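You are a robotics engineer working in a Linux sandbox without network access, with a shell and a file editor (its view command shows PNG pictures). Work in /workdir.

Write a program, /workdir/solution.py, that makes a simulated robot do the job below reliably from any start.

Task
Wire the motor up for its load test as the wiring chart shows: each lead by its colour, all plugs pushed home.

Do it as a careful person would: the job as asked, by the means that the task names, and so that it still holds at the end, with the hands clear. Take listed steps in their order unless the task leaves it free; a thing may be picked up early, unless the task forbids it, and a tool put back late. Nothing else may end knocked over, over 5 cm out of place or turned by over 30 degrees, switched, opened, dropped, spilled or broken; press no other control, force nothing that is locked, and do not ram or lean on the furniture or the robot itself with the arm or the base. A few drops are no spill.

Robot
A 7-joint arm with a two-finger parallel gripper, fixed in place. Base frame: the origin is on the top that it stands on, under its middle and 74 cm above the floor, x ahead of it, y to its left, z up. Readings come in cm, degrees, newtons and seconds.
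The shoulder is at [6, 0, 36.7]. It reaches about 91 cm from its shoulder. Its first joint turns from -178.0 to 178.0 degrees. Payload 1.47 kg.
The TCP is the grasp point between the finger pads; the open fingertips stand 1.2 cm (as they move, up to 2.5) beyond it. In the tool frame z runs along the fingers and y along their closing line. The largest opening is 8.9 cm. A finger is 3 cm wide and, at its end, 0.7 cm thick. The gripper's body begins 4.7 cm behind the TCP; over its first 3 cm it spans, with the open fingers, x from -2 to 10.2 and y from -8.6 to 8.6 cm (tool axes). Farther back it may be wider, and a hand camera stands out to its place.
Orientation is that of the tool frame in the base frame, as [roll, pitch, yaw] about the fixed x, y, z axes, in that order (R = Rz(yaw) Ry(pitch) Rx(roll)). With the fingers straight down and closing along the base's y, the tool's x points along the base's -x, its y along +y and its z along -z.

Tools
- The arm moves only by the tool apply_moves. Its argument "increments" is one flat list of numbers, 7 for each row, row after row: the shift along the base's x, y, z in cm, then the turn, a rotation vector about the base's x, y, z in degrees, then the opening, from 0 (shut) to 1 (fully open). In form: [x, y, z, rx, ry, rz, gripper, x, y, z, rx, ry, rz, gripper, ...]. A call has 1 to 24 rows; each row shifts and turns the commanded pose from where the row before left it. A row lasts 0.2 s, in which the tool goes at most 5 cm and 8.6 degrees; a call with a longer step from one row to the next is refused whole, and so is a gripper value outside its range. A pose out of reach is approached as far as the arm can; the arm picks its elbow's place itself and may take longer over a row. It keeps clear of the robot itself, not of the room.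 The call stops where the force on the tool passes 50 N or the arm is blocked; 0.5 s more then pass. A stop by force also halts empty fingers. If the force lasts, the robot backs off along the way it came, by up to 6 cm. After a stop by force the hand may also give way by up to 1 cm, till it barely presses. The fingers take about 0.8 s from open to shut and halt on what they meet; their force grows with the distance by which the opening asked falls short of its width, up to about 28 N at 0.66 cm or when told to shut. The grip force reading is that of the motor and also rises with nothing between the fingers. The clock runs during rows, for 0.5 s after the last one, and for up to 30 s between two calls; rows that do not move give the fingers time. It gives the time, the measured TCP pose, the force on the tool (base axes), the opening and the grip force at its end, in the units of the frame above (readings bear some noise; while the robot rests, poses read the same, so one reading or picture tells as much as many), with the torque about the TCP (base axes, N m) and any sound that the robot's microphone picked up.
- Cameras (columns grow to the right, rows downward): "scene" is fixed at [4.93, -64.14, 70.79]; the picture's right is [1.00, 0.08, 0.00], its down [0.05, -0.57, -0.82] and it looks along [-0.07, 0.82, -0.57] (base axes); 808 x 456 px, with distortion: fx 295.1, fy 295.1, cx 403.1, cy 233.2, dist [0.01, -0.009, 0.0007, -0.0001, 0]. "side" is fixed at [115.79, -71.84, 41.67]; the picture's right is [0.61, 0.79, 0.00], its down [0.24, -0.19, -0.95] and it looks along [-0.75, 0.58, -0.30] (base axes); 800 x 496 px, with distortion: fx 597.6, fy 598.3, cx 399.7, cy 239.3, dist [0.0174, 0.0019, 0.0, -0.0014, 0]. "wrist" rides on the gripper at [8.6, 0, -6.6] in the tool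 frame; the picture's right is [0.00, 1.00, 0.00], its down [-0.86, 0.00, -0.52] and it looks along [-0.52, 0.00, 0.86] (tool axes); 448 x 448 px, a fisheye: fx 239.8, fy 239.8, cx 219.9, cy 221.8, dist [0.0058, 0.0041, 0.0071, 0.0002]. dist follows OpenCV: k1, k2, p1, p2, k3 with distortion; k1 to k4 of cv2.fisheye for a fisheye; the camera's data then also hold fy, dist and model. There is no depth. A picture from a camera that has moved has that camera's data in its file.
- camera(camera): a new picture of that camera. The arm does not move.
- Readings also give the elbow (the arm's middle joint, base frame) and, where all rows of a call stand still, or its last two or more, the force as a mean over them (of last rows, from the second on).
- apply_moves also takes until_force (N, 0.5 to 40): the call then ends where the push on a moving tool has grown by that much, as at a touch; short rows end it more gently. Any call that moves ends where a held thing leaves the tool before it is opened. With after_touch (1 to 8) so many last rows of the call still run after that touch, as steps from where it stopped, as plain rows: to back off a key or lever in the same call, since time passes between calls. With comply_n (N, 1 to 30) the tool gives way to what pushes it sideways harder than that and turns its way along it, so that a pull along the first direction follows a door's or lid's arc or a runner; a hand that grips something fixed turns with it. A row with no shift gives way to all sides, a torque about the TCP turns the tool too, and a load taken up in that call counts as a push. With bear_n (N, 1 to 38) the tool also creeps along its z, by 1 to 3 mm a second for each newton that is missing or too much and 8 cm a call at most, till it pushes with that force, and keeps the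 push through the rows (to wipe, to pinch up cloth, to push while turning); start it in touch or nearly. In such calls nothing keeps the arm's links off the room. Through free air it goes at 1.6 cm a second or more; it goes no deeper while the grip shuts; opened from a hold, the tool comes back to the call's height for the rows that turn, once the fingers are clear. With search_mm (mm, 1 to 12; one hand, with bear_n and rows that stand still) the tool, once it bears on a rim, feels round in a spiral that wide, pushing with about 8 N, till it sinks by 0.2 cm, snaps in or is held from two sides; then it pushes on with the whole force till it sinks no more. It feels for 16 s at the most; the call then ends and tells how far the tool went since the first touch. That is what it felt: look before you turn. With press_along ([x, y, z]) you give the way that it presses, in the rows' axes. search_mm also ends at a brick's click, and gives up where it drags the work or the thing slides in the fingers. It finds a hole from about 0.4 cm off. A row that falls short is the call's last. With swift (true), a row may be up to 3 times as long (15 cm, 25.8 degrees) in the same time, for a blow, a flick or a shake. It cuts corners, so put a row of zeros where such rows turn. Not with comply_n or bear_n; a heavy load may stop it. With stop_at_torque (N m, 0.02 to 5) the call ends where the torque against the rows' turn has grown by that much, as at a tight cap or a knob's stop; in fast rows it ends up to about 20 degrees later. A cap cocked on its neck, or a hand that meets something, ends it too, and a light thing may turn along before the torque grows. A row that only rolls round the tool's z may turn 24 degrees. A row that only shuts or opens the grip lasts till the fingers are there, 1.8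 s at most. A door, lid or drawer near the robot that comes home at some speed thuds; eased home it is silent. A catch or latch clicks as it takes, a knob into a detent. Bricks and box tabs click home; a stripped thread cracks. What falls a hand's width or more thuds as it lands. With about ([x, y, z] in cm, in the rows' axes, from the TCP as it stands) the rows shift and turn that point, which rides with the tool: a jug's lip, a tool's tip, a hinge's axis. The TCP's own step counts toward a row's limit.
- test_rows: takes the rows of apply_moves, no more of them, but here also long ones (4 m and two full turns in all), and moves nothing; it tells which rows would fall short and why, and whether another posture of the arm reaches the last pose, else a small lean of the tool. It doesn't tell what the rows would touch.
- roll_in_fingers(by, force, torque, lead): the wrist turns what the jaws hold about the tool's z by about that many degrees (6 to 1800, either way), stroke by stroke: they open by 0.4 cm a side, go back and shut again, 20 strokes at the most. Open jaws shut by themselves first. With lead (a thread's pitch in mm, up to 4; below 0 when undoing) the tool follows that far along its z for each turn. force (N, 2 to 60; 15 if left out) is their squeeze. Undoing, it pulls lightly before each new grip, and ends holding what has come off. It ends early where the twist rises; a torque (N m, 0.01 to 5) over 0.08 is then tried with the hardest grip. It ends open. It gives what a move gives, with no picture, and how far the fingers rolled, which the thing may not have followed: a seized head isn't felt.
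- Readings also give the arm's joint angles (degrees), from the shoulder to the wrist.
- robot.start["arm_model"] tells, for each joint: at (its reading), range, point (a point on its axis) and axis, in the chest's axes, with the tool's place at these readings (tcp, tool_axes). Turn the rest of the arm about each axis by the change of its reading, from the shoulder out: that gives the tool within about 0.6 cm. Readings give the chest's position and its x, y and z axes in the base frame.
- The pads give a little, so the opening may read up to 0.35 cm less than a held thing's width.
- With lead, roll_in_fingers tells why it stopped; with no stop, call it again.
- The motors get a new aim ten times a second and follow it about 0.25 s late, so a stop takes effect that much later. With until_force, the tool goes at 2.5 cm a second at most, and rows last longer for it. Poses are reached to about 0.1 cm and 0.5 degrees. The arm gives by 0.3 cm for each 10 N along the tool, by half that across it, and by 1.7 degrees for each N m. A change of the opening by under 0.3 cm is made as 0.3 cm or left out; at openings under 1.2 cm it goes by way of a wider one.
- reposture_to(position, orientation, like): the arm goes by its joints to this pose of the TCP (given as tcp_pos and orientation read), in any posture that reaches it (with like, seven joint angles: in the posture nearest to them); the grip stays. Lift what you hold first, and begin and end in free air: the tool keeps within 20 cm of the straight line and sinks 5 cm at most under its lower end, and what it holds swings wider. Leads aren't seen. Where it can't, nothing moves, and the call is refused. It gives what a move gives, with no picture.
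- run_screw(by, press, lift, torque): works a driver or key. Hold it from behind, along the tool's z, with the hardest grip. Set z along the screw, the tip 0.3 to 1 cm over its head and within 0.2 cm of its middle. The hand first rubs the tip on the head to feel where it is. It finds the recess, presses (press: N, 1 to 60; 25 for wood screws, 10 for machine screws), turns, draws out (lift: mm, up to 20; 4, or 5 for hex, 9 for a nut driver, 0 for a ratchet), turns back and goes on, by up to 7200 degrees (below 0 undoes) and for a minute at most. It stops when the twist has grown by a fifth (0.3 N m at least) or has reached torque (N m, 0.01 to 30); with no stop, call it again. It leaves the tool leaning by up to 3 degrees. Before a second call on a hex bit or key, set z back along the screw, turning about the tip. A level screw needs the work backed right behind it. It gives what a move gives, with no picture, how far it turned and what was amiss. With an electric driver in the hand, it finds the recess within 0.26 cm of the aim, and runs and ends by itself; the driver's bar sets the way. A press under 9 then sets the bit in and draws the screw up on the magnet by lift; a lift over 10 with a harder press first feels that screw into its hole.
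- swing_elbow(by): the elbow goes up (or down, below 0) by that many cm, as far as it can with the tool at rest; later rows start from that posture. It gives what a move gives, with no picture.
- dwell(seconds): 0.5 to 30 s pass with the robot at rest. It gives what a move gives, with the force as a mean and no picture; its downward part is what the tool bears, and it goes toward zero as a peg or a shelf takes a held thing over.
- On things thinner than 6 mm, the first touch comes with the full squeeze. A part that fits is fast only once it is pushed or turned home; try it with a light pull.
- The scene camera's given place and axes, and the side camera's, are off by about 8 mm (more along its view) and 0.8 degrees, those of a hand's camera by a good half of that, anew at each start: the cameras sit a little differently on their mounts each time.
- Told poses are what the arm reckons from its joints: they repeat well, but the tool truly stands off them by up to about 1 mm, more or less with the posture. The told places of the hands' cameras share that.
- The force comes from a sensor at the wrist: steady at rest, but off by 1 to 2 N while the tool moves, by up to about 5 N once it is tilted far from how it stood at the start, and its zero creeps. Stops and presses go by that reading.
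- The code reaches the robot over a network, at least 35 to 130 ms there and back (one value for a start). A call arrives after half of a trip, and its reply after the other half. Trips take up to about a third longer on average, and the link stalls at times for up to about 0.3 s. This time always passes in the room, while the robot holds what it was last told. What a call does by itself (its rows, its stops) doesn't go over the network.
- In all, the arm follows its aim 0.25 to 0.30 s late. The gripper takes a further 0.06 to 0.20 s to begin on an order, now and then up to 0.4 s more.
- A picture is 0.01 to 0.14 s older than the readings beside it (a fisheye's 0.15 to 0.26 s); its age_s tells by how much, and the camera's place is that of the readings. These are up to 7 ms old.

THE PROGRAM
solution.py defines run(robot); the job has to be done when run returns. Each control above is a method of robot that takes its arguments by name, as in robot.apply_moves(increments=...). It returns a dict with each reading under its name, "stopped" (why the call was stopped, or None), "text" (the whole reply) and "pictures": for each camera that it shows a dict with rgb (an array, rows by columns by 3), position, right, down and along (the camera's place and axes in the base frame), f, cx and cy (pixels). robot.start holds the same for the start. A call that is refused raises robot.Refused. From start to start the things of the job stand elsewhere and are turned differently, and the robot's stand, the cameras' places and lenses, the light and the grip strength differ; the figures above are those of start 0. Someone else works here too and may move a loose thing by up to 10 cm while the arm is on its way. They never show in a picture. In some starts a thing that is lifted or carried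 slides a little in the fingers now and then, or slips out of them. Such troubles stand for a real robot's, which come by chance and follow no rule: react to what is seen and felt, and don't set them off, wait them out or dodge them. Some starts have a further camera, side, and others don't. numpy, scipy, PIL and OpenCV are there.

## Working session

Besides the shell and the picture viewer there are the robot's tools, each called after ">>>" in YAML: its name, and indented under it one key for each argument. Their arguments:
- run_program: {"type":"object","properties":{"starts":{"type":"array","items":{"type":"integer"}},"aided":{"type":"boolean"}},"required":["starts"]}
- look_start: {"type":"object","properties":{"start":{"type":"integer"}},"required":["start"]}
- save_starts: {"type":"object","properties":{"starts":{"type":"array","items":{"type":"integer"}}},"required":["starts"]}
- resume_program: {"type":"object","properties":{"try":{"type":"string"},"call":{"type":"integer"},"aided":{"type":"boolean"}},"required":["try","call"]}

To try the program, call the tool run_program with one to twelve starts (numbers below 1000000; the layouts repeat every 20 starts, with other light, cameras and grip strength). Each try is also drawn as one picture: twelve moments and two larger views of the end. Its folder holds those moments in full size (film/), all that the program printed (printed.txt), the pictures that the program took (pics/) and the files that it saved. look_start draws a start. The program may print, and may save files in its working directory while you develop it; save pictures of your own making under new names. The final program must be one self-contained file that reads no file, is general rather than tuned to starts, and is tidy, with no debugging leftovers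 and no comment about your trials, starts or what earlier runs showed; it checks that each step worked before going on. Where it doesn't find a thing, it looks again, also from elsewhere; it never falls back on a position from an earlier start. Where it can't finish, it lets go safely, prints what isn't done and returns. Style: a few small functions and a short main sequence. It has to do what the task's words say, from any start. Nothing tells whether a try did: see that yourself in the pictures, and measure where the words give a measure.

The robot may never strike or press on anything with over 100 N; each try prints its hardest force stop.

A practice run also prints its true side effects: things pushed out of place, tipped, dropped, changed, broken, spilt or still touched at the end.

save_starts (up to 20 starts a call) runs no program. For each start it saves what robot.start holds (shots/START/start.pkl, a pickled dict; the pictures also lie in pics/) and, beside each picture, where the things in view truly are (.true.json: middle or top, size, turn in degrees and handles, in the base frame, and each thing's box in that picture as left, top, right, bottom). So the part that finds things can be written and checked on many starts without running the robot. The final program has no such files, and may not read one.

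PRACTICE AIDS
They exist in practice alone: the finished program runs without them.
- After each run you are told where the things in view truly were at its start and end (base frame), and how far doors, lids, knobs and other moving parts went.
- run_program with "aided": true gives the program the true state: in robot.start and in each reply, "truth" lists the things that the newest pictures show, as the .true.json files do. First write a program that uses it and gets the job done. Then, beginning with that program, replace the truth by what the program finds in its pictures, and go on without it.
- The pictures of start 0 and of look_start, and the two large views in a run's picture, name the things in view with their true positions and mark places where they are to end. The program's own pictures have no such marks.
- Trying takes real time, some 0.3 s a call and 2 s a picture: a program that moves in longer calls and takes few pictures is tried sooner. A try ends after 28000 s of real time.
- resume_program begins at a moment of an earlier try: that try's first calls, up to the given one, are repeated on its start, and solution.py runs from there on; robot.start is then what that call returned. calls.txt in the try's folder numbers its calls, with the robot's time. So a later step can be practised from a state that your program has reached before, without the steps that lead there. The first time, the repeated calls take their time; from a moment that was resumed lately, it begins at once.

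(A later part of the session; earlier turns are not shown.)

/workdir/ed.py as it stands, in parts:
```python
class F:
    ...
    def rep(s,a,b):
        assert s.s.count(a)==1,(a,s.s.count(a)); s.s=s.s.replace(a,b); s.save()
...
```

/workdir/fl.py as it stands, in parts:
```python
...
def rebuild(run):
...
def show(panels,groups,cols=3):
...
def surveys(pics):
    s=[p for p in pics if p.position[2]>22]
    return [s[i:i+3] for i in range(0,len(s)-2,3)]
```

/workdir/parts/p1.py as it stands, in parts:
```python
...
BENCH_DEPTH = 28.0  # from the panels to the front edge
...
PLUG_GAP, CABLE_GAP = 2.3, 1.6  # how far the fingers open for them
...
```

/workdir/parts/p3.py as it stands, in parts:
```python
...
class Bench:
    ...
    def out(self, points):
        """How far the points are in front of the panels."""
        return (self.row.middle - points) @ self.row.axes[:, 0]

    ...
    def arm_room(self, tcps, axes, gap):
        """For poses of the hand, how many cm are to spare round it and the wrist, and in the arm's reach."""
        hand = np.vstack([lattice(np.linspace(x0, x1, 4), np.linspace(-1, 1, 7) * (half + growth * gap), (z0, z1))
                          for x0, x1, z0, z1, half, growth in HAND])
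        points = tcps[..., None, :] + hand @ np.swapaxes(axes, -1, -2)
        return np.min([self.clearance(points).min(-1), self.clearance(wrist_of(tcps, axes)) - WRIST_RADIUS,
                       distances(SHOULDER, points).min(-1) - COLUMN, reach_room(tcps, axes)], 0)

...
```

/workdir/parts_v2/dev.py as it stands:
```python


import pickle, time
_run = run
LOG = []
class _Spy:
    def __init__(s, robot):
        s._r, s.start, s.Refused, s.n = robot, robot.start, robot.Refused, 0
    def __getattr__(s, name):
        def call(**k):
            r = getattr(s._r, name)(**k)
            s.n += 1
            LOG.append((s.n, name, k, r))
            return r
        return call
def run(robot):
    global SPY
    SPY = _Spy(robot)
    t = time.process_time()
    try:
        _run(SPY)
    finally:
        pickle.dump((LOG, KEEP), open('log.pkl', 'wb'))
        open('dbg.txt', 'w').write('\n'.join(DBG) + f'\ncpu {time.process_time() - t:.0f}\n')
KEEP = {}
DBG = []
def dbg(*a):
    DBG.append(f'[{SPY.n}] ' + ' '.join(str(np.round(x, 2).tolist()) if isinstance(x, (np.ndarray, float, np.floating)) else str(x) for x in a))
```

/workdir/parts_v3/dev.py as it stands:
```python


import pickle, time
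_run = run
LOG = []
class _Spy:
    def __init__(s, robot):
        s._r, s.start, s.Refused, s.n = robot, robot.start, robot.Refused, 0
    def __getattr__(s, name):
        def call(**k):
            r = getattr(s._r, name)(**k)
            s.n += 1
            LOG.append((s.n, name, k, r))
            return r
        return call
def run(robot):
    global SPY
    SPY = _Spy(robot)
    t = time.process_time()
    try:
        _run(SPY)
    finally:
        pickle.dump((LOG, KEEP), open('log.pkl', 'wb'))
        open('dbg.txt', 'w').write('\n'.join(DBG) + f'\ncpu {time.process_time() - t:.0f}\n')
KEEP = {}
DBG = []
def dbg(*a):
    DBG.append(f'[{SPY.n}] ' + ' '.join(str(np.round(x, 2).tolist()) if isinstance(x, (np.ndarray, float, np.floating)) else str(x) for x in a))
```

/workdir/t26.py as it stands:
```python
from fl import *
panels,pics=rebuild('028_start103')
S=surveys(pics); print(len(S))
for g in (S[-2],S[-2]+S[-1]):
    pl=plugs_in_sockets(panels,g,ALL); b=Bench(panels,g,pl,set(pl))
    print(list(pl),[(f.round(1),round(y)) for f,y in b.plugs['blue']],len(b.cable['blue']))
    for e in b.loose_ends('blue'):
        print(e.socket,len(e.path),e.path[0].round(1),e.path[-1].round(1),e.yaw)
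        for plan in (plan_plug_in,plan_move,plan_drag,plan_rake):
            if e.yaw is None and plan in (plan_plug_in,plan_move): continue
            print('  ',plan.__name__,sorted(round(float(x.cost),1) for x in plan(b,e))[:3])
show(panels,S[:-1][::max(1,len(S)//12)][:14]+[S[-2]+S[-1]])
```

View /workdir/view/a.png

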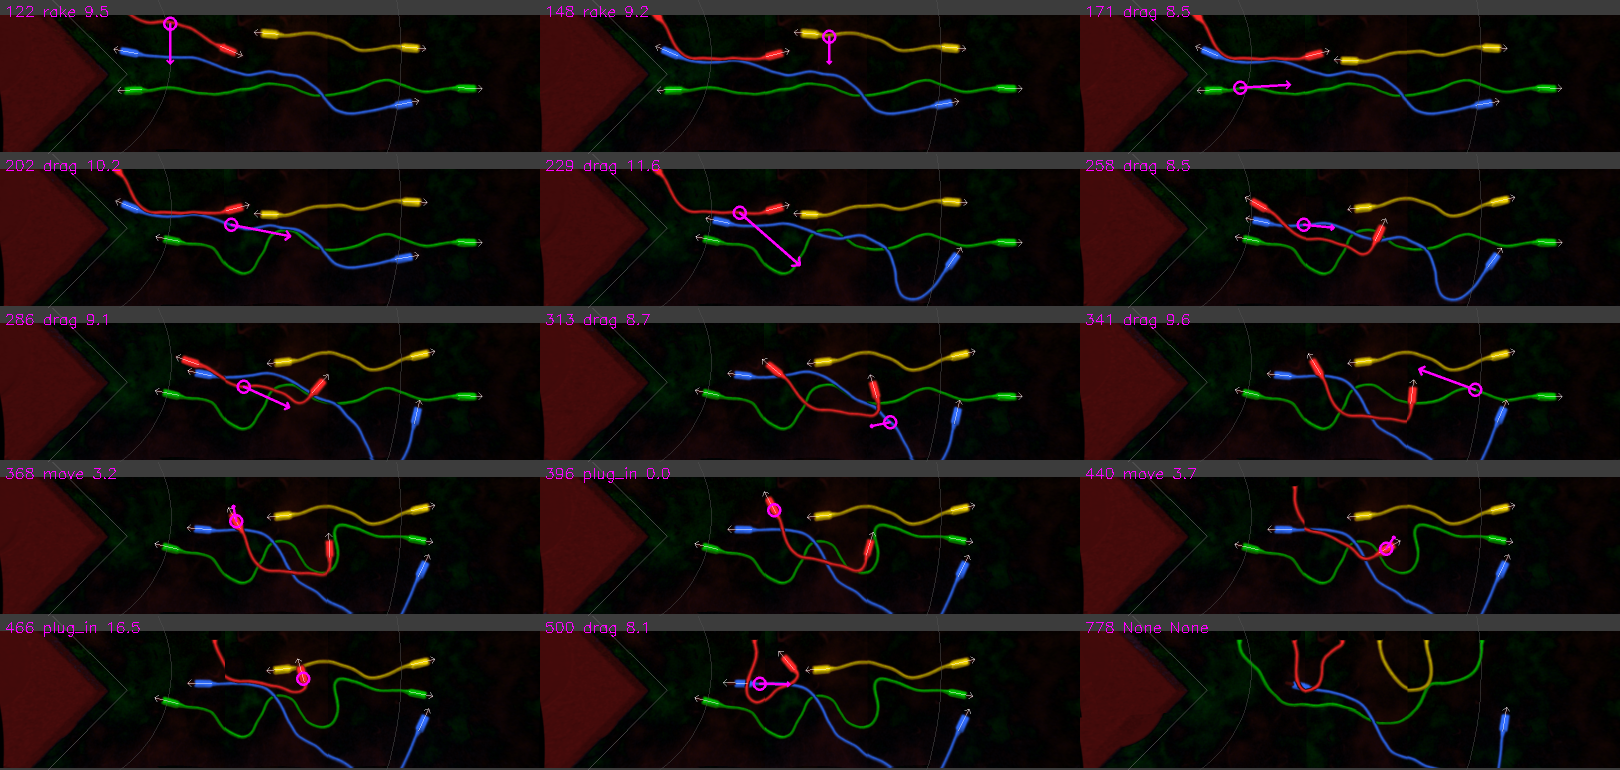

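```bash
cd /workdir && cat runs/028_start102/printed.txt; echo ---; cat runs/028_start106/printed.txt; cat > t27.py <<'EOF'
from fl import *
import sys
panels,pics=rebuild(sys.argv[1])
S=surveys(pics); print(len(S))
a,b,c=map(int,sys.argv[2:5])
show(panels,S[a:b:c][:24],cols=4)
EOF
nproc; time python t27.py 028_start102 0 48 2; cp view/a.png view/b.png
```

```text
Trouble: the fingers did not get all the way down
Trouble: the lead is caught
Trouble: the blue lead does not lie as it seemed to
Trouble: the fingers did not get all the way down
Trouble: the fingers did not get all the way down
Trouble: the yellow plug did not go in
Trouble: the fingers did not get all the way down
Trouble: the fingers did not get all the way down
All eight plugs are home.
---
Trouble: the fingers did not get all the way down
Trouble: the fingers did not get all the way down
Trouble: the lead is caught
Trouble: the fingers did not get all the way down
Trouble: the fingers did not get all the way down
Trouble: the fingers did not get all the way down
Trouble: the fingers did not get all the way down
Trouble: the fingers did not get all the way down
All eight plugs are home.
2
48
real	2m52.076s
user	3m30.112s
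sys	0m1.854s
```

View /workdir/view/b.png

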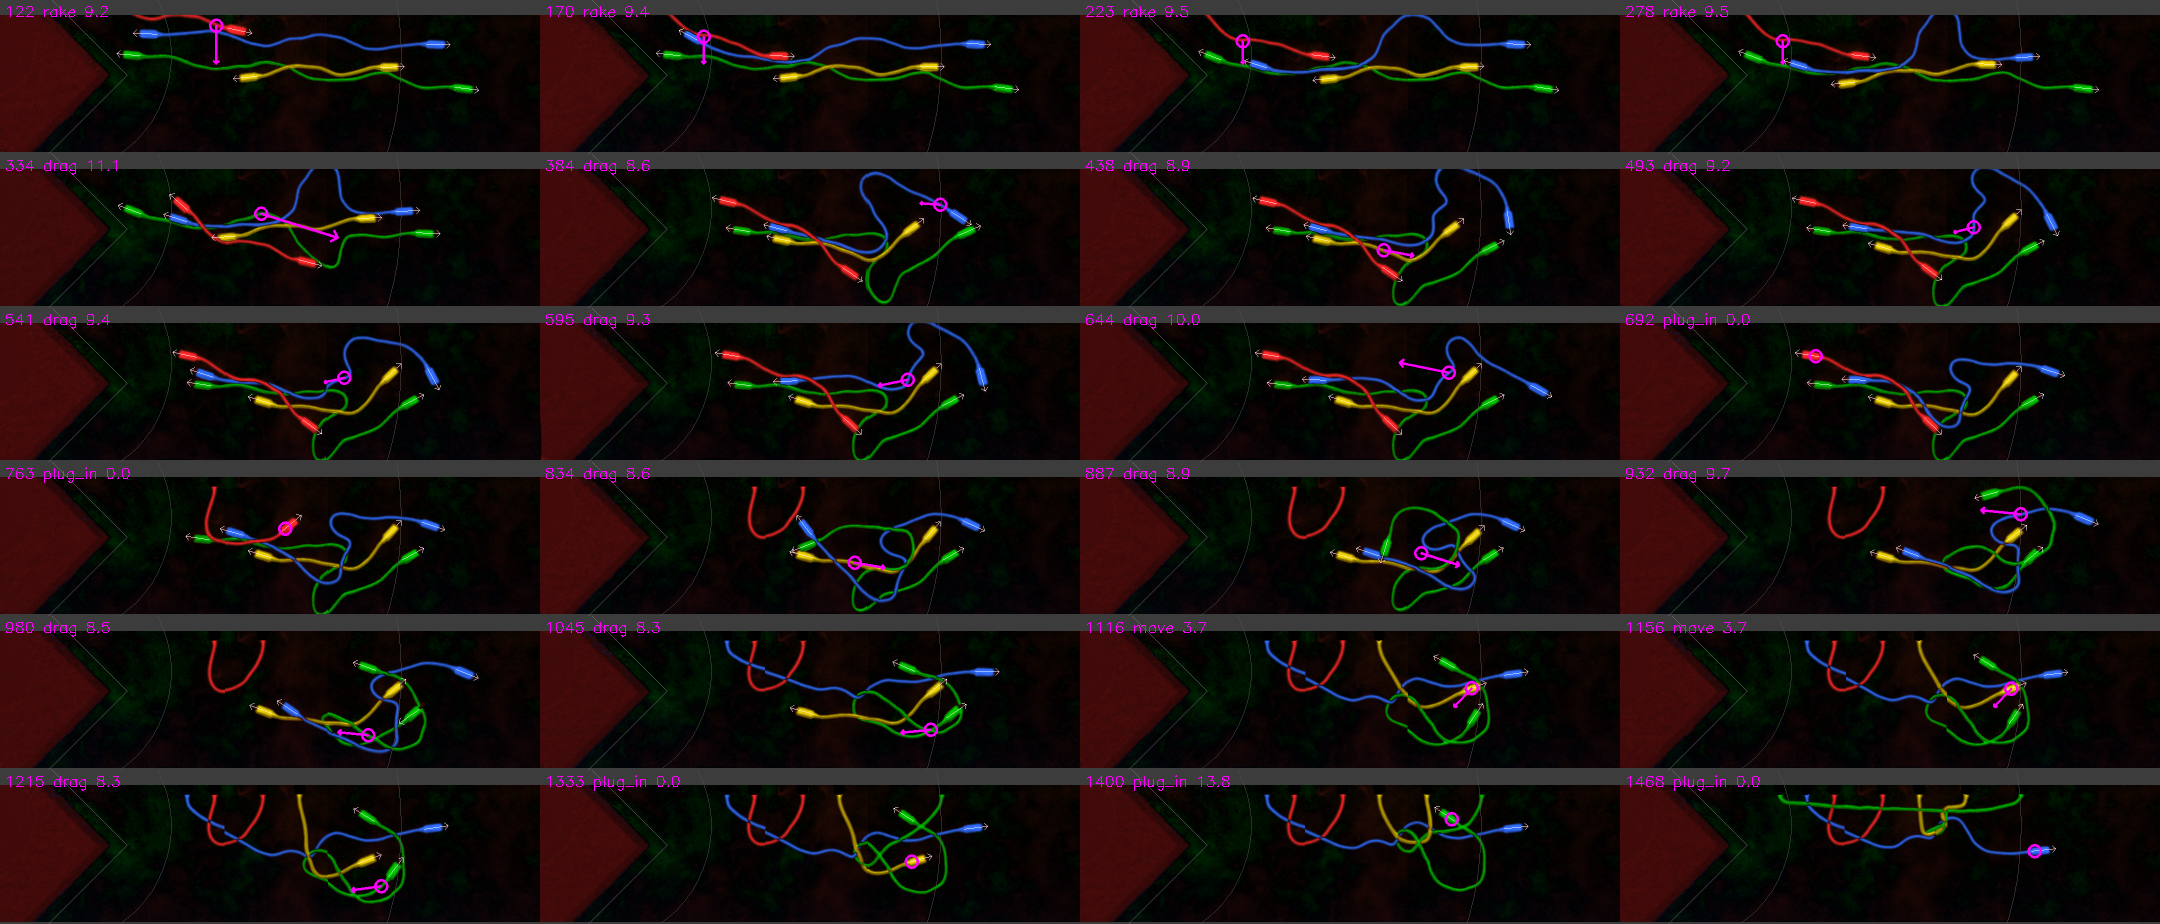

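```bash
cd /workdir && cp -r parts parts_v8 && python - <<'EOF'
from ed import F
f=F('p3')
f.rep("""            self.cable[colour] = points[(labels > 0) & (np.bincount(labels.ravel())[labels] > 25)]
""","""            seen = (labels > 0) & (np.bincount(labels.ravel())[labels] > 25)
            # A lead that hangs over the front edge counts as running along it.
            crossings = np.flatnonzero(seen[-5:].any(0))
            if len(crossings):
                seen[-3:, crossings[0]:crossings[-1]] = True
            self.cable[colour] = points[seen]
""")
f=F('p4')
f.rep("""        if bench.arm_room(tcp, axes, CABLE_GAP) < 0:
            continue
        length""","""        if bench.arm_room(tcp, axes, CABLE_GAP) < 0 or bench.out(point) > BENCH_DEPTH - 2:
            continue
        length""")
EOF
cat ed.py; grep -n "crossings" parts/p3.py; time python t26.py
```

```text
class F:
    def __init__(s,n): s.p=f'/workdir/parts/{n}.py'; s.s=open(s.p).read()
    def rep(s,a,b):
        assert s.s.count(a)==1,(a,s.s.count(a)); s.s=s.s.replace(a,b); s.save()
    def between(s,a,b,new):
        i=s.s.index(a); j=s.s.index(b,i) if b else len(s.s); s.s=s.s[:i]+new+s.s[j:]; s.save()
    def save(s): open(s.p,'w').write(s.s)
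133:            crossings = np.flatnonzero(seen[-5:].any(0))
134:            if len(crossings):
135:                seen[-3:, crossings[0]:crossings[-1]] = True
22
[('motor', 'E'), ('supply', 'E'), ('meter', 'IN'), ('supply', 'L'), ('meter', 'OUT'), ('motor', 'L')] [(array([ 52.4, -59.3,   0.6]), 36)] 3313
('motor', 'N') 117 [ 52.4 -59.3   0.5] [ 26.8 -25.2   0.5] 36.33523667895443
   plan_plug_in []
   plan_move []
   plan_drag [3.0, 3.0, 3.0]
   plan_rake []
('supply', 'N') 117 [ 26.8 -25.2   0.5] [ 52.2 -59.1   0.5] None
   plan_drag [2.1, 2.3, 2.4]
   plan_rake []
[('motor', 'E'), ('supply', 'E'), ('meter', 'IN'), ('supply', 'L'), ('meter', 'OUT'), ('motor', 'L')] [(array([ 52.5, -59.3,   0.6]), 35)] 3291
('motor', 'N') 117 [ 52.5 -59.3   0.5] [ 27.1 -25.4   0.5] 34.92734051379504
   plan_plug_in []
   plan_move []
   plan_drag [3.1, 3.1, 3.1]
   plan_rake []
('supply', 'N') 117 [ 27.1 -25.4   0.5] [ 52.1 -59.1   0.5] None
   plan_drag [2.1, 2.3, 2.4]
   plan_rake []
real	1m47.840s
user	2m13.522s
sys	0m1.605s
```

```bash
cd /workdir && cat parts/dev.py; cat build.sh; cat steps.py; cat summ.py; ls runs | tail -45 | tr '\n' ' '; df -h . | tail -1
```

```text
import pickle, time, sys
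LOG, KEEP, DBG = [], {'steps': []}, []
class _Spy:
    def __init__(s, robot):
        s._r, s.start, s.Refused, s.n = robot, robot.start, robot.Refused, 0
    def __getattr__(s, name):
        def call(**k):
            try:
                r = getattr(s._r, name)(**k)
            except s.Refused as e:
                dbg('NOTE refused', name, np.array(k.get('position', 0)), str(e)[:150])
                raise
            s.n += 1
            LOG.append((s.n, name, k, r))
            return r
        return call
def dbg(*a):
    DBG.append(f'[{SPY.n}] ' + ' '.join(str(np.round(x, 2).tolist()) if isinstance(x, (np.ndarray, float, np.floating)) else str(x) for x in a))
def _after(name):
    def deco(hook):
        f = globals()[name]
        def g(*a, **k):
            r = f(*a, **k)
            hook(r, *a, **k)
            return r
        globals()[name] = g
    return deco
@_after('measure_panels')
def _(panels, arm, *a):
    KEEP['mount'] = arm.mount; KEEP['panels'] = {n: [*p.middle[:2], p.yaw] for n, p in panels.items()}
@_after('feel_bench')
def _(r, arm, panels):
    KEEP['plane'] = arm.bench_plane.copy()
    dbg('PLANE', np.array([[*p, 1] for p in ((30, -15), (50, -15), (70, -15), (50, -30))]) @ arm.bench_plane)
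@_after('choose_grip')
def _(grip, bench, tried):
    KEEP['steps'].append([SPY.n, dict(bench.plugged), grip and (grip.end.colour, grip.tcp, 0, grip.target)])
    if grip:
        dbg('GRIP', grip.end.colour, grip.use.__name__, grip.end.socket, 'cost', grip.cost, grip.tcp, lean(grip.tcp, grip.axes), 'n', len(bench.plugged))
    else:
        dbg('END', 8 - len(bench.missing), 'short', max([0., *bench.plugged.values()]))
@_after('fit_plug')
def _(r, picture, row, colour, *a):
    dbg('  fit', sys._getframe(2).f_code.co_name, colour, r[0], r[1])
@_after('shut')
def _(r, arm, gap):
    dbg('  gap', arm.gap)
@_after('press_in')
def _(r, arm, hole, ahead, pin):
    r = 'snap' in arm.heard
    k = -1 if r else -2
    rs = [x[3] for x in LOG[-12:] if 'mean force' in x[3]]
    dbg('  poke', r, 'F', max(-np.dot(x['mean force'], ahead) for x in rs), 'd', (np.array(LOG[k][3]['tcp_pos']) + arm.axes @ pin - hole) @ ahead)
@_after('let_go')
def _(r, arm):
    if LOG[-2][2].get('until_force') == 5 and LOG[-3][2].get('until_force') == 8 and LOG[-4][3].get('stopped'):
        dbg('NOTE hooked')
def _init(s, *a):
    Exception.__init__(s, *a); dbg('TROUBLE', *a)
Trouble.__init__ = _init
_run = run
def run(robot):
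    global SPY, print
    SPY, t = _Spy(robot), time.process_time()
    print = lambda *a: None
    try:
        _run(SPY)
    finally:
        pickle.dump((LOG, KEEP), open('log.pkl', 'wb'))
        open('dbg.txt', 'w').write('\n'.join(DBG) + f'\ncpu {time.process_time() - t:.0f}\n')
cd /workdir && cat parts/p1.py parts/p2.py parts/p3.py parts/p4.py > solution.py
[ "$1" = final ] || cat parts/dev.py >> solution.py
python -m py_compile solution.py
import sys
from dv import *
def steps(run,sel=None,cols=3,scale=0.5):
    LOG,KEEP,panels,pics=load(run)
    ims=[];lab=[]
    for i,(n,plugged,g) in enumerate(KEEP['steps']):
        if sel and i not in sel: continue
        ps=[p for p in pics if p.n<=n][-3:]
        b=Bench(panels,ps,plugged)
        im,px=draw_bench(b,panels['meter'])
        for name,p in panels.items():
            cv2.polylines(im,[px([p.point(-p.width/2,0),p.point(p.width/2,0)])],False,(255,255,255),2)
        for name,label in plugged: cv2.circle(im,tuple(px(panels[name].socket(label)).tolist()),7,(255,255,255),-1)
        if g:
            cv2.circle(im,tuple(px(g[1]).tolist()),12,(255,0,255),3)
            if g[3]: cv2.arrowedLine(im,tuple(px(g[1]).tolist()),tuple(px(g[3][0]).tolist()),(255,0,255),2)
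        ims.append(im);lab.append(f'{i} @{n}')
    montage(ims,cols,scale=scale,labels=lab)
if __name__=='__main__':
    steps(sys.argv[1],[int(a) for a in sys.argv[2:]] or None)
import sys,glob,re,collections
for d in sorted(glob.glob(f'/workdir/runs/{sys.argv[1]}_start*'),key=lambda d:int(d.split('start')[1])):
    try: L=open(d+'/dbg.txt').read().split('\n')
    except Exception as e: print(d,e); continue
    out=[]
    for l in L:
        if 'GRIP' in l:
            w=l.split(); out.append(w[2][0].upper() if w[3]=='plug_in' else w[2][0]+{'rake':'~','move':'','drag':'>','unplug':'<'}[w[3]])
        elif 'poke' in l: out[-1]+='.'
        elif 'TROUBLE' in l:
            t='!'+l.split(']')[0][1:]+':'+l.split('TROUBLE')[1].strip().replace('the ','').replace('arm was stopped in row','')[:34]
            if out and out[-1].split(':')[-1]==t.split(':')[-1]: continue
            out.append(t)
        elif 'NOTE refused' in l and int(l[1:l.index(']')])<60: pass
        elif 'END' in l or 'NOTE' in l or 'cpu' in l: out.append("ref" if "refused" in l else l[:42].replace("NOTE ",""))
    print(d.split('/')[-1],' '.join(out))
023_start22 023_start23 023_start26 023_start28 023_start30 023_start31 023_start36 023_start37 023_start38 023_start39 024_start26 025_start20 025_start22 025_start26 025_start31 026_start26 026_start42 026_start43 026_start47 026_start50 026_start54 026_start56 026_start59 027_start60 027_start61 027_start64 027_start65 027_start68 027_start69 027_start71 027_start72 027_start73 027_start75 027_start77 027_start78 028_start100 028_start102 028_start103 028_start106 028_start107 028_start110 028_start111 028_start114 028_start115 028_start116 /dev/vda        252G  9.3G   72G  12% /
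```

```bash
cd /workdir && time python t27.py 028_start106 0 48 2; cp view/a.png view/c.png
```

```text
48
real	3m5.611s
user	3m40.146s
sys	0m3.047s
```

View /workdir/view/c.png

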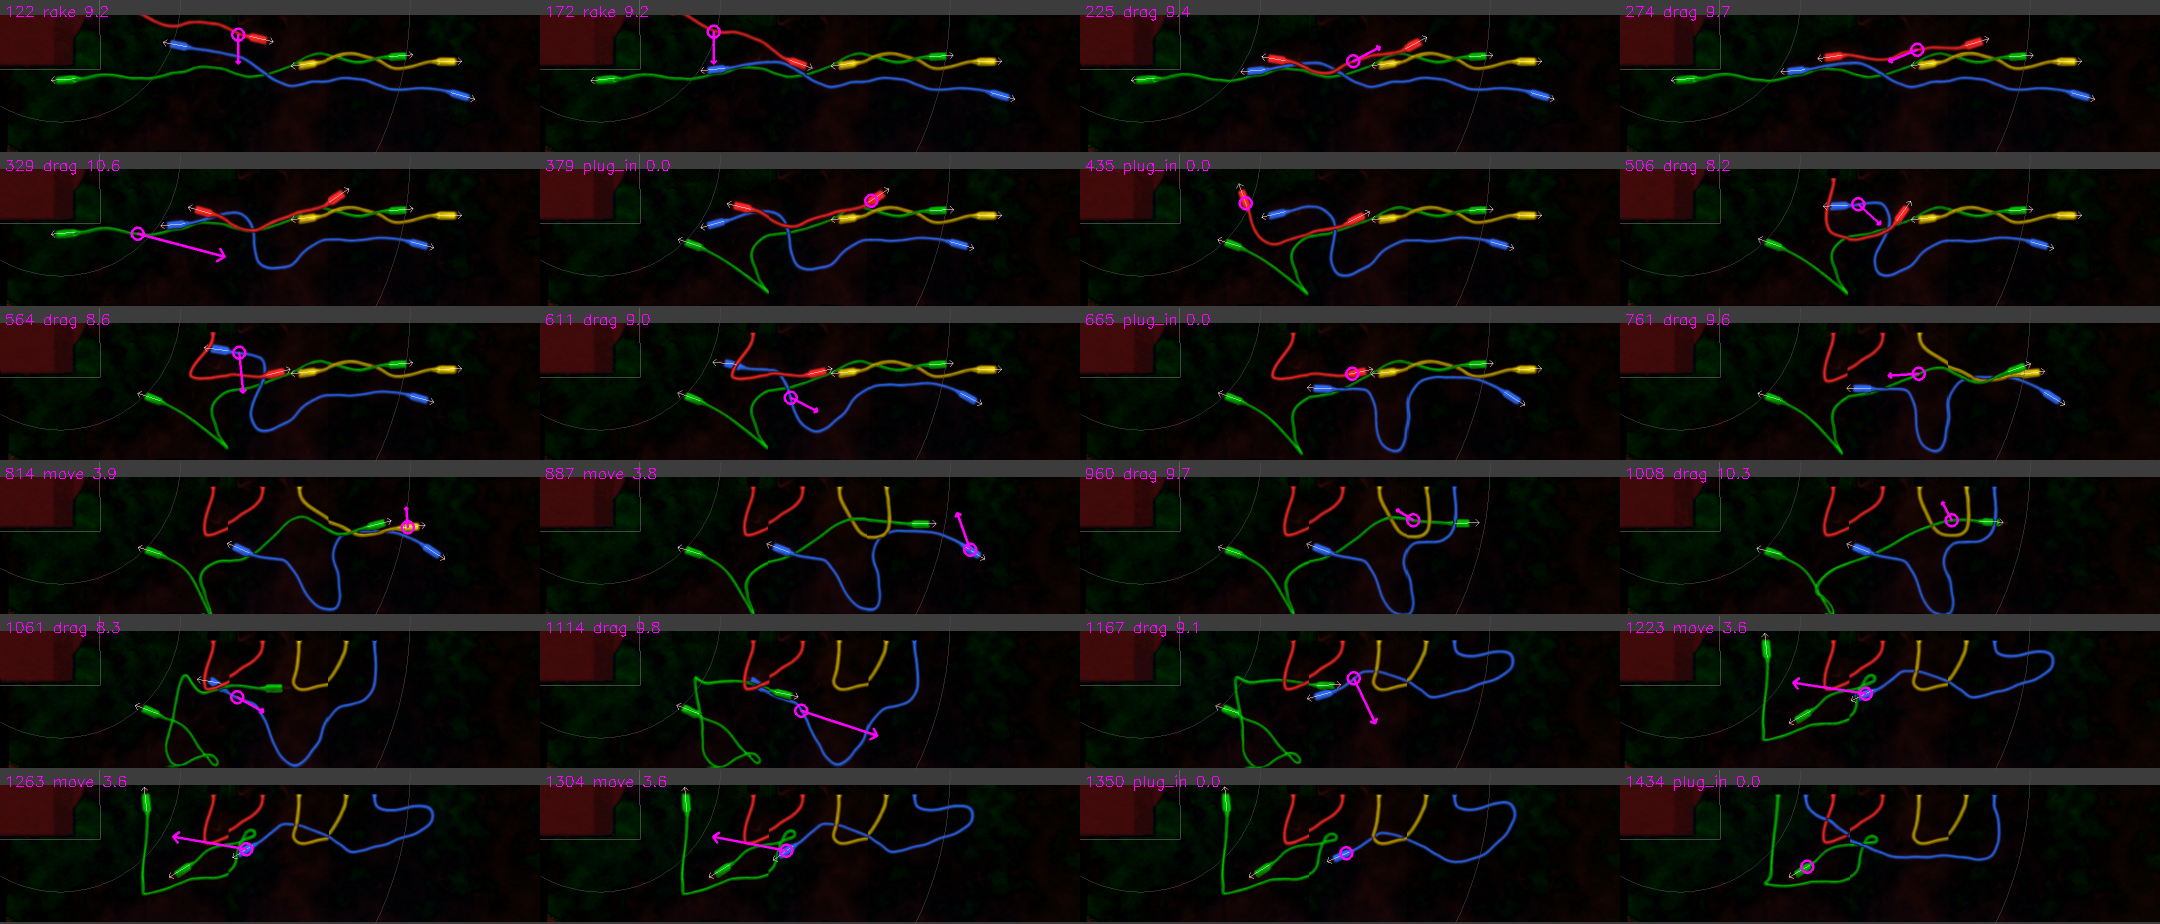

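```bash
cd /workdir && python - <<'EOF'
from ed import F
f=F('p1'); f.rep("MOST_GRIPS = 70","MOST_GRIPS = 90")
EOF
sh build.sh && tail -3 solution.py
```

```text
    finally:
        pickle.dump((LOG, KEEP), open('log.pkl', 'wb'))
        open('dbg.txt', 'w').write('\n'.join(DBG) + f'\ncpu {time.process_time() - t:.0f}\n')
```

>>> run_program:
  starts: [123,143,163,183,122,142,126,146,120,131]

```text
start 123: the program ran to its end; ended at 2177 s after 972 calls; force stops 0; side effects: none; picture: runs/029_start123/film.png
truly, at the start (base frame, cm): red test lead middle [26.5, -11.1, 0.3]; red test plug middle [20.9, 2.7, 0.7], turned 127.0 degrees; red test plug middle [32.2, -24.9, 0.7], turned 71.0 degrees; yellow test lead middle [48.9, -38.7, 0.3]; yellow test plug middle [39.4, -27.2, 0.7], turned 165.0 degrees; yellow test plug middle [58.3, -50.2, 0.7], turned 117.0 degrees; blue test lead middle [33.3, -34.3, 0.3]; blue test plug middle [17.1, -10.0, 0.7], turned 78.0 degrees; blue test plug middle [49.7, -57.0, 0.7], turned -136.0 degrees; green test lead middle [36.4, -39.9, 0.3]; green test plug middle [12.2, -16.0, 0.7], turned 141.0 degrees; green test plug middle [60.5, -63.6, 0.7], turned 179.0 degrees
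truly, at the end (base frame, cm): red test lead middle [31.5, -25.2, 2.9]; red test plug middle [33.9, -16.7, 4.2], turned -29.0 degrees; red test plug middle [41.7, -24.4, 4.2], turned -55.0 degrees; yellow test lead middle [45.7, -39.6, 3.3]; yellow test plug middle [46.2, -29.0, 4.2], turned 47.0 degrees; yellow test plug middle [54.0, -36.8, 4.2], turned -143.0 degrees; blue test lead middle [36.0, -36.2, 1.9]; blue test plug middle [30.5, -13.3, 4.2], turned 101.0 degrees; blue test plug middle [57.4, -40.1, 4.2], turned 169.0 degrees; green test lead middle [34.8, -34.6, 1.5]; green test plug middle [27.2, -9.9, 4.2], turned 42.0 degrees; green test plug middle [60.8, -43.5, 4.2], turned 155.0 degrees

start 143: the program ran to its end; ended at 1761 s after 789 calls; force stops 0; side effects: none; picture: runs/029_start143/film.png
truly, at the start (base frame, cm): red test lead middle [26.5, -11.1, 0.3]; red test plug middle [20.9, 2.7, 0.7], turned 127.0 degrees; red test plug middle [32.2, -24.9, 0.7], turned 71.0 degrees; yellow test lead middle [48.9, -38.7, 0.3]; yellow test plug middle [39.4, -27.2, 0.7], turned 165.0 degrees; yellow test plug middle [58.3, -50.2, 0.7], turned 117.0 degrees; blue test lead middle [33.3, -34.3, 0.3]; blue test plug middle [17.1, -10.0, 0.7], turned 78.0 degrees; blue test plug middle [49.7, -57.0, 0.7], turned -136.0 degrees; green test lead middle [36.4, -39.9, 0.3]; green test plug middle [12.2, -16.0, 0.7], turned 141.0 degrees; green test plug middle [60.5, -63.6, 0.7], turned 179.0 degrees
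truly, at the end (base frame, cm): red test lead middle [31.2, -25.1, 3.1]; red test plug middle [34.0, -16.7, 4.2], turned -110.0 degrees; red test plug middle [41.7, -24.5, 4.2], turned -90.0 degrees; yellow test lead middle [45.2, -39.5, 3.3]; yellow test plug middle [46.3, -29.0, 4.2], turned 7.0 degrees; yellow test plug middle [54.0, -36.7, 4.2], turned 175.0 degrees; blue test lead middle [36.5, -35.2, 2.1]; blue test plug middle [30.6, -13.3, 4.2], turned -45.0 degrees; blue test plug middle [57.4, -40.1, 4.2], turned -93.0 degrees; green test lead middle [35.2, -35.3, 1.5]; green test plug middle [27.2, -9.9, 4.2], turned 129.0 degrees; green test plug middle [60.8, -43.5, 4.2], turned -128.0 degrees

start 163: the program ran to its end; ended at 2095 s after 925 calls; force stops 0; side effects: none; picture: runs/029_start163/film.png
truly, at the start (base frame, cm): red test lead middle [26.5, -11.1, 0.3]; red test plug middle [20.9, 2.7, 0.7], turned 127.0 degrees; red test plug middle [32.1, -24.9, 0.7], turned 71.0 degrees; yellow test lead middle [48.8, -38.7, 0.3]; yellow test plug middle [39.4, -27.2, 0.7], turned 165.0 degrees; yellow test plug middle [58.3, -50.3, 0.7], turned 117.0 degrees; blue test lead middle [33.3, -34.3, 0.3]; blue test plug middle [17.1, -10.0, 0.7], turned 78.0 degrees; blue test plug middle [49.7, -57.0, 0.7], turned -136.0 degrees; green test lead middle [36.4, -39.9, 0.3]; green test plug middle [12.2, -16.0, 0.7], turned 141.0 degrees; green test plug middle [60.5, -63.7, 0.7], turned 179.0 degrees
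truly, at the end (base frame, cm): red test lead middle [32.7, -27.0, 3.7]; red test plug middle [34.0, -16.7, 4.2], turned -23.0 degrees; red test plug middle [41.7, -24.5, 4.2], turned 138.0 degrees; yellow test lead middle [44.5, -38.7, 3.4]; yellow test plug middle [46.2, -29.0, 4.2], turned 124.0 degrees; yellow test plug middle [54.0, -36.8, 4.2], turned -166.0 degrees; blue test lead middle [35.3, -35.1, 1.9]; blue test plug middle [30.5, -13.3, 4.2], turned 135.0 degrees; blue test plug middle [57.4, -40.2, 4.2], turned 135.0 degrees; green test lead middle [34.8, -35.3, 1.5]; green test plug middle [27.2, -9.9, 4.2], turned 81.0 degrees; green test plug middle [60.8, -43.5, 4.2], turned 168.0 degrees

start 183: the program ran to its end; ended at 1695 s after 757 calls; force stops 0; side effects: none; picture: runs/029_start183/film.png
truly, at the start (base frame, cm): red test lead middle [26.5, -11.1, 0.3]; red test plug middle [20.9, 2.7, 0.7], turned 127.0 degrees; red test plug middle [32.2, -24.9, 0.7], turned 71.0 degrees; yellow test lead middle [48.9, -38.7, 0.3]; yellow test plug middle [39.4, -27.2, 0.7], turned 165.0 degrees; yellow test plug middle [58.3, -50.2, 0.7], turned 117.0 degrees; blue test lead middle [33.3, -34.3, 0.3]; blue test plug middle [17.1, -10.0, 0.7], turned 78.0 degrees; blue test plug middle [49.7, -57.0, 0.7], turned -136.0 degrees; green test lead middle [36.4, -39.9, 0.3]; green test plug middle [12.2, -16.0, 0.7], turned 141.0 degrees; green test plug middle [60.5, -63.6, 0.7], turned 179.0 degrees
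truly, at the end (base frame, cm): red test lead middle [31.7, -26.2, 3.4]; red test plug middle [33.9, -16.7, 4.2], turned 167.0 degrees; red test plug middle [41.7, -24.4, 4.2], turned 148.0 degrees; yellow test lead middle [45.4, -39.6, 3.4]; yellow test plug middle [46.3, -29.0, 4.2], turned 139.0 degrees; yellow test plug middle [54.0, -36.8, 4.2], turned -133.0 degrees; blue test lead middle [35.9, -35.3, 1.6]; blue test plug middle [30.6, -13.3, 4.2], turned -12.0 degrees; blue test plug middle [57.4, -40.1, 4.2], turned -82.0 degrees; green test lead middle [35.3, -35.1, 1.5]; green test plug middle [27.2, -9.9, 4.2], turned 129.0 degrees; green test plug middle [60.8, -43.5, 4.2], turned -143.0 degrees

start 122: the program ran to its end; ended at 2175 s after 958 calls; force stops 0; side effects: none; picture: runs/029_start122/film.png
truly, at the start (base frame, cm): red test lead middle [28.2, -10.9, 0.3]; red test plug middle [20.5, 1.8, 0.7], turned 118.0 degrees; red test plug middle [36.3, -23.4, 0.7], turned 88.0 degrees; yellow test lead middle [41.8, -39.9, 0.5]; yellow test plug middle [30.3, -30.5, 0.7], turned -36.0 degrees; yellow test plug middle [52.8, -50.0, 0.7], turned -160.0 degrees; blue test lead middle [42.3, -31.7, 0.3]; blue test plug middle [22.3, -10.2, 0.7], turned 140.0 degrees; blue test plug middle [62.3, -53.2, 0.7], turned 118.0 degrees; green test lead middle [38.5, -37.1, 0.3]; green test plug middle [17.1, -10.8, 0.7], turned 163.0 degrees; green test plug middle [60.0, -63.3, 0.7], turned 156.0 degrees
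truly, at the end (base frame, cm): red test lead middle [32.4, -26.5, 3.4]; red test plug middle [33.9, -16.7, 4.2], turned 95.0 degrees; red test plug middle [41.7, -24.5, 4.2], turned 78.0 degrees; yellow test lead middle [44.6, -38.1, 2.6]; yellow test plug middle [46.2, -29.0, 4.2], turned 133.0 degrees; yellow test plug middle [54.0, -36.7, 4.2], turned 135.0 degrees; blue test lead middle [35.7, -33.8, 1.7]; blue test plug middle [30.6, -13.3, 4.2], turned 5.0 degrees; blue test plug middle [57.4, -40.1, 4.2], turned -130.0 degrees; green test lead middle [36.9, -35.3, 1.4]; green test plug middle [27.2, -9.9, 4.2], turned 40.0 degrees; green test plug middle [60.8, -43.5, 4.2], turned 167.0 degrees

start 142: the program ran to its end; ended at 3321 s after 1392 calls; force stops 0; side effects: none; picture: runs/029_start142/film.png
truly, at the start (base frame, cm): red test lead middle [28.2, -10.9, 0.3]; red test plug middle [20.5, 1.8, 0.7], turned 118.0 degrees; red test plug middle [36.3, -23.4, 0.7], turned 88.0 degrees; yellow test lead middle [41.8, -39.9, 0.5]; yellow test plug middle [30.3, -30.5, 0.7], turned -36.0 degrees; yellow test plug middle [52.8, -50.0, 0.7], turned -160.0 degrees; blue test lead middle [42.3, -31.7, 0.3]; blue test plug middle [22.3, -10.2, 0.7], turned 140.0 degrees; blue test plug middle [62.3, -53.2, 0.7], turned 118.0 degrees; green test lead middle [38.5, -37.1, 0.3]; green test plug middle [17.1, -10.8, 0.7], turned 163.0 degrees; green test plug middle [60.0, -63.3, 0.7], turned 156.0 degrees
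truly, at the end (base frame, cm): red test lead middle [31.1, -25.2, 3.3]; red test plug middle [33.9, -16.7, 4.2], turned 95.0 degrees; red test plug middle [41.7, -24.4, 4.2], turned -64.0 degrees; yellow test lead middle [46.3, -39.7, 3.5]; yellow test plug middle [46.3, -29.0, 4.2], turned 65.0 degrees; yellow test plug middle [54.0, -36.8, 4.2], turned 138.0 degrees; blue test lead middle [36.7, -32.7, 1.8]; blue test plug middle [30.5, -13.3, 4.2], turned 108.0 degrees; blue test plug middle [57.4, -40.1, 4.2], turned -77.0 degrees; green test lead middle [37.0, -35.1, 1.9]; green test plug middle [27.2, -9.9, 4.2], turned 124.0 degrees; green test plug middle [60.8, -43.5, 4.2], turned -69.0 degrees

start 126: the program ran to its end; ended at 2156 s after 1023 calls; force stops 0; side effects: none; picture: runs/029_start126/film.png
truly, at the start (base frame, cm): red test lead middle [31.9, -4.4, 0.3]; red test plug middle [17.4, -1.1, 0.7], turned -178.0 degrees; red test plug middle [46.4, -7.6, 0.7], turned 127.0 degrees; yellow test lead middle [69.1, -11.8, 0.4]; yellow test plug middle [54.5, -12.7, 0.7], turned 11.0 degrees; yellow test plug middle [83.9, -12.0, 0.7], turned 136.0 degrees; blue test lead middle [57.4, -14.8, 0.3]; blue test plug middle [28.9, -8.6, 0.7], turned -144.0 degrees; blue test plug middle [86.4, -18.9, 0.7], turned 161.0 degrees; green test lead middle [40.6, -13.4, 0.3]; green test plug middle [6.7, -15.6, 0.7], turned -161.0 degrees; green test plug middle [74.3, -10.9, 0.7], turned 3.0 degrees
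truly, at the end (base frame, cm): red test lead middle [41.0, -11.0, 2.6]; red test plug middle [35.8, -2.8, 4.2], turned -82.0 degrees; red test plug middle [46.8, -2.8, 4.2], turned -111.0 degrees; yellow test lead middle [59.9, -10.7, 2.6]; yellow test plug middle [53.2, -2.8, 4.2], turned 93.0 degrees; yellow test plug middle [64.2, -2.8, 4.2], turned 28.0 degrees; blue test lead middle [52.5, -13.7, 1.5]; blue test plug middle [31.0, -2.8, 4.2], turned -8.0 degrees; blue test plug middle [69.0, -2.8, 4.2], turned -157.0 degrees; green test lead middle [48.0, -13.5, 1.8]; green test plug middle [26.2, -2.8, 4.2], turned 179.0 degrees; green test plug middle [73.8, -2.8, 4.2], turned -104.0 degrees

start 146: the program ran to its end; ended at 1806 s after 803 calls; force stops 0; side effects: none; picture: runs/029_start146/film.png
truly, at the start (base frame, cm): red test lead middle [31.9, -4.4, 0.3]; red test plug middle [17.4, -1.1, 0.7], turned -178.0 degrees; red test plug middle [46.4, -7.6, 0.7], turned 127.0 degrees; yellow test lead middle [69.1, -11.8, 0.4]; yellow test plug middle [54.5, -12.7, 0.7], turned 11.0 degrees; yellow test plug middle [83.9, -12.0, 0.7], turned 136.0 degrees; blue test lead middle [57.4, -14.8, 0.3]; blue test plug middle [28.9, -8.6, 0.7], turned -144.0 degrees; blue test plug middle [86.4, -18.9, 0.7], turned 161.0 degrees; green test lead middle [40.6, -13.4, 0.3]; green test plug middle [6.7, -15.6, 0.7], turned -161.0 degrees; green test plug middle [74.3, -10.9, 0.7], turned 3.0 degrees
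truly, at the end (base frame, cm): red test lead middle [40.2, -11.0, 3.3]; red test plug middle [35.8, -2.8, 4.2], turned 37.0 degrees; red test plug middle [46.8, -2.8, 4.2], turned 174.0 degrees; yellow test lead middle [57.3, -10.3, 2.7]; yellow test plug middle [53.2, -2.8, 4.2], turned 156.0 degrees; yellow test plug middle [64.2, -2.8, 4.2], turned -6.0 degrees; blue test lead middle [51.0, -14.8, 1.6]; blue test plug middle [31.0, -2.8, 4.2], turned 55.0 degrees; blue test plug middle [69.0, -2.8, 4.2], turned -40.0 degrees; green test lead middle [47.6, -12.0, 2.3]; green test plug middle [26.2, -2.8, 4.2], turned -180.0 degrees; green test plug middle [73.8, -2.8, 4.2], turned -88.0 degrees

start 120: the program ran to its end; ended at 3872 s after 1633 calls; force stops 0; side effects: none; picture: runs/029_start120/film.png
truly, at the start (base frame, cm): red test lead middle [33.2, -12.0, 0.3]; red test plug middle [18.9, -7.8, 0.7], turned 175.0 degrees; red test plug middle [47.5, -16.2, 0.7], turned 125.0 degrees; yellow test lead middle [70.2, -17.7, 0.6]; yellow test plug middle [58.9, -25.6, 0.7], turned 51.0 degrees; yellow test plug middle [84.6, -14.8, 0.7], turned 157.0 degrees; blue test lead middle [55.0, -15.1, 0.3]; blue test plug middle [26.2, -9.1, 0.7], turned 139.0 degrees; blue test plug middle [83.6, -20.8, 0.7], turned -159.0 degrees; green test lead middle [42.8, -20.8, 0.3]; green test plug middle [9.4, -26.7, 0.7], turned -155.0 degrees; green test plug middle [76.2, -14.8, 0.7], turned 14.0 degrees
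truly, at the end (base frame, cm): red test lead middle [40.1, -15.5, 3.0]; red test plug middle [35.8, -7.8, 4.2], turned 33.0 degrees; red test plug middle [46.8, -7.8, 4.2], turned -178.0 degrees; yellow test lead middle [57.8, -14.5, 2.9]; yellow test plug middle [53.2, -7.8, 4.2], turned -132.0 degrees; yellow test plug middle [64.2, -7.8, 4.2], turned -180.0 degrees; blue test lead middle [46.1, -16.1, 2.0]; blue test plug middle [31.0, -7.8, 4.2], turned 180.0 degrees; blue test plug middle [69.0, -7.8, 4.2], turned 180.0 degrees; green test lead middle [50.4, -17.5, 1.6]; green test plug middle [26.2, -7.8, 4.2], turned 46.0 degrees; green test plug middle [73.8, -7.8, 4.2], turned 0.0 degrees

start 131: the program ran to its end; ended at 2463 s after 1081 calls; force stops 0; side effects: none; picture: runs/029_start131/film.png
truly, at the start (base frame, cm): red test lead middle [32.4, -19.0, 0.4]; red test plug middle [17.6, -20.8, 0.7], turned 162.0 degrees; red test plug middle [47.3, -17.2, 0.7], turned 8.0 degrees; yellow test lead middle [72.8, -10.1, 0.3]; yellow test plug middle [57.9, -11.8, 0.7], turned -141.0 degrees; yellow test plug middle [87.2, -7.1, 0.7], turned -156.0 degrees; blue test lead middle [57.9, -15.8, 0.3]; blue test plug middle [29.2, -10.8, 0.7], turned -126.0 degrees; blue test plug middle [86.6, -21.8, 0.7], turned 41.0 degrees; green test lead middle [41.3, -17.6, 0.4]; green test plug middle [7.6, -19.8, 0.7], turned -152.0 degrees; green test plug middle [74.8, -15.9, 0.7], turned 5.0 degrees
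truly, at the end (base frame, cm): red test lead middle [39.7, -15.5, 2.9]; red test plug middle [35.8, -7.8, 4.2], turned 106.0 degrees; red test plug middle [46.8, -7.8, 4.2], turned -62.0 degrees; yellow test lead middle [59.8, -15.8, 2.6]; yellow test plug middle [53.2, -7.8, 4.2], turned 133.0 degrees; yellow test plug middle [64.2, -7.8, 4.2], turned -155.0 degrees; blue test lead middle [52.2, -16.9, 1.8]; blue test plug middle [31.0, -7.8, 4.2], turned 46.0 degrees; blue test plug middle [69.0, -7.8, 4.2], turned -140.0 degrees; green test lead middle [48.9, -18.1, 2.5]; green test plug middle [73.8, -7.8, 4.2], turned 167.0 degrees; green test plug middle [26.2, -7.9, 4.2], turned -105.0 degrees
```

```bash
cd /workdir && python summ.py 029 && python steps.py 029_start120 $(seq 0 2 58) && cp view/a.png view/b.png
```

```text
029_start120 ref b~ r> y> r> !181:fingers did not get all way down r> y> g> y~ y> y~ y~ y> y> g> g> !445:green lead does not lie as it seem g> g> g> R. R. y~ y~ y~ y !694:fingers did not get all way down y~ y~ y~ y> !780:lead is caught [786] hooked y Y. g> b> Y !930:fingers did not get all way down g> g~ g> g~ y !1046:fingers did not get all way down g> g~ g~ g~ g~ g> Y !1208:fingers did not get all way down y> !1228:fingers did not get all way down y> !1246:yellow lead does not lie as it see y !1266:fingers did not get all way down y> !1288: 1: held thing left tool; commande B. Y. b> g> G. b B.... G. [1630] END 8 short 0.12 cpu 313
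029_start122 ref r~ r~ !129:fingers did not get all way down b> r~ b> r~ r> g> !274:fingers did not get all way down g> !294:fingers did not get all way down g> b> b> g> b> R. r Y. y> Y.... r R. B. b B. G. g G. [955] END 8 short 0.12 cpu 149
029_start123 ref r~ y~ g> y> b> b> r> g> y> y> r> b> b> b> g> !466:fingers did not get all way down b> R. r R. Y. y Y. B. b B. G. g G. [969] END 8 short 0.09 cpu 123
029_start126 ref r~ r~ r~ b> !175:fingers missed lead r~ b> !219:fingers missed lead r> g> b> !294:fingers missed lead b> !317:fingers missed lead b> !340:fingers missed lead b> R....... r b> R. Y. g> !620:fingers missed lead g~ g> !664:fingers missed lead g~ G.... Y.... B.... b B. G. [1020] END 8 short 0.44 cpu 127
029_start131 ref y~ b~ b> y~ g> y~ y> g> r g> R. g> r> r> r> g> g> R !556:lead is caught R. r R. g> Y. Y. B. b g> g> g> B. G. G. [1078] END 8 short 0.29 cpu 176
029_start142 ref r~ r~ !129:fingers did not get all way down b> r~ b> b> r> g> r> r> b> g> b> g~ g> R. y> r b> R.. g~ g> Y.. b> y> g> g> g~ g> y !915:fingers did not get all way down y !935:fingers did not get all way down y> !958:lead is caught [964] hooked B. b> B !1061:blue plug did not go in G !1081:fingers did not get all way down g> g> !1127:fingers did not get all way down g> g~ Y. B. g G. G. [1389] END 8 short 0.14 cpu 255
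029_start143 ref r~ y~ g> b> r> b> b> g> b> R. y> R. b> Y. Y. B. b B. G. g G. [786] END 8 short 0.16 cpu 80
029_start146 ref r~ r~ r~ b> r~ r> r> g> R. r> r R. Y. y> y> y Y. B. b ref B. G. G. [799] END 8 short 0.07 cpu 104
029_start163 ref r~ y~ y> g> b> b> r> y> r> r> !336:fingers did not get all way down b> r> g> R. r> !481:lead is caught [487] hooked y> R.. Y. y> y Y. B. B. G. g G. [922] END 8 short 0.16 cpu 117
029_start183 ref r~ y~ y> r~ r> b> g> y> g> R. R. y Y. y Y. B. B. G. g G. [754] END 8 short 0.15 cpu 82
```

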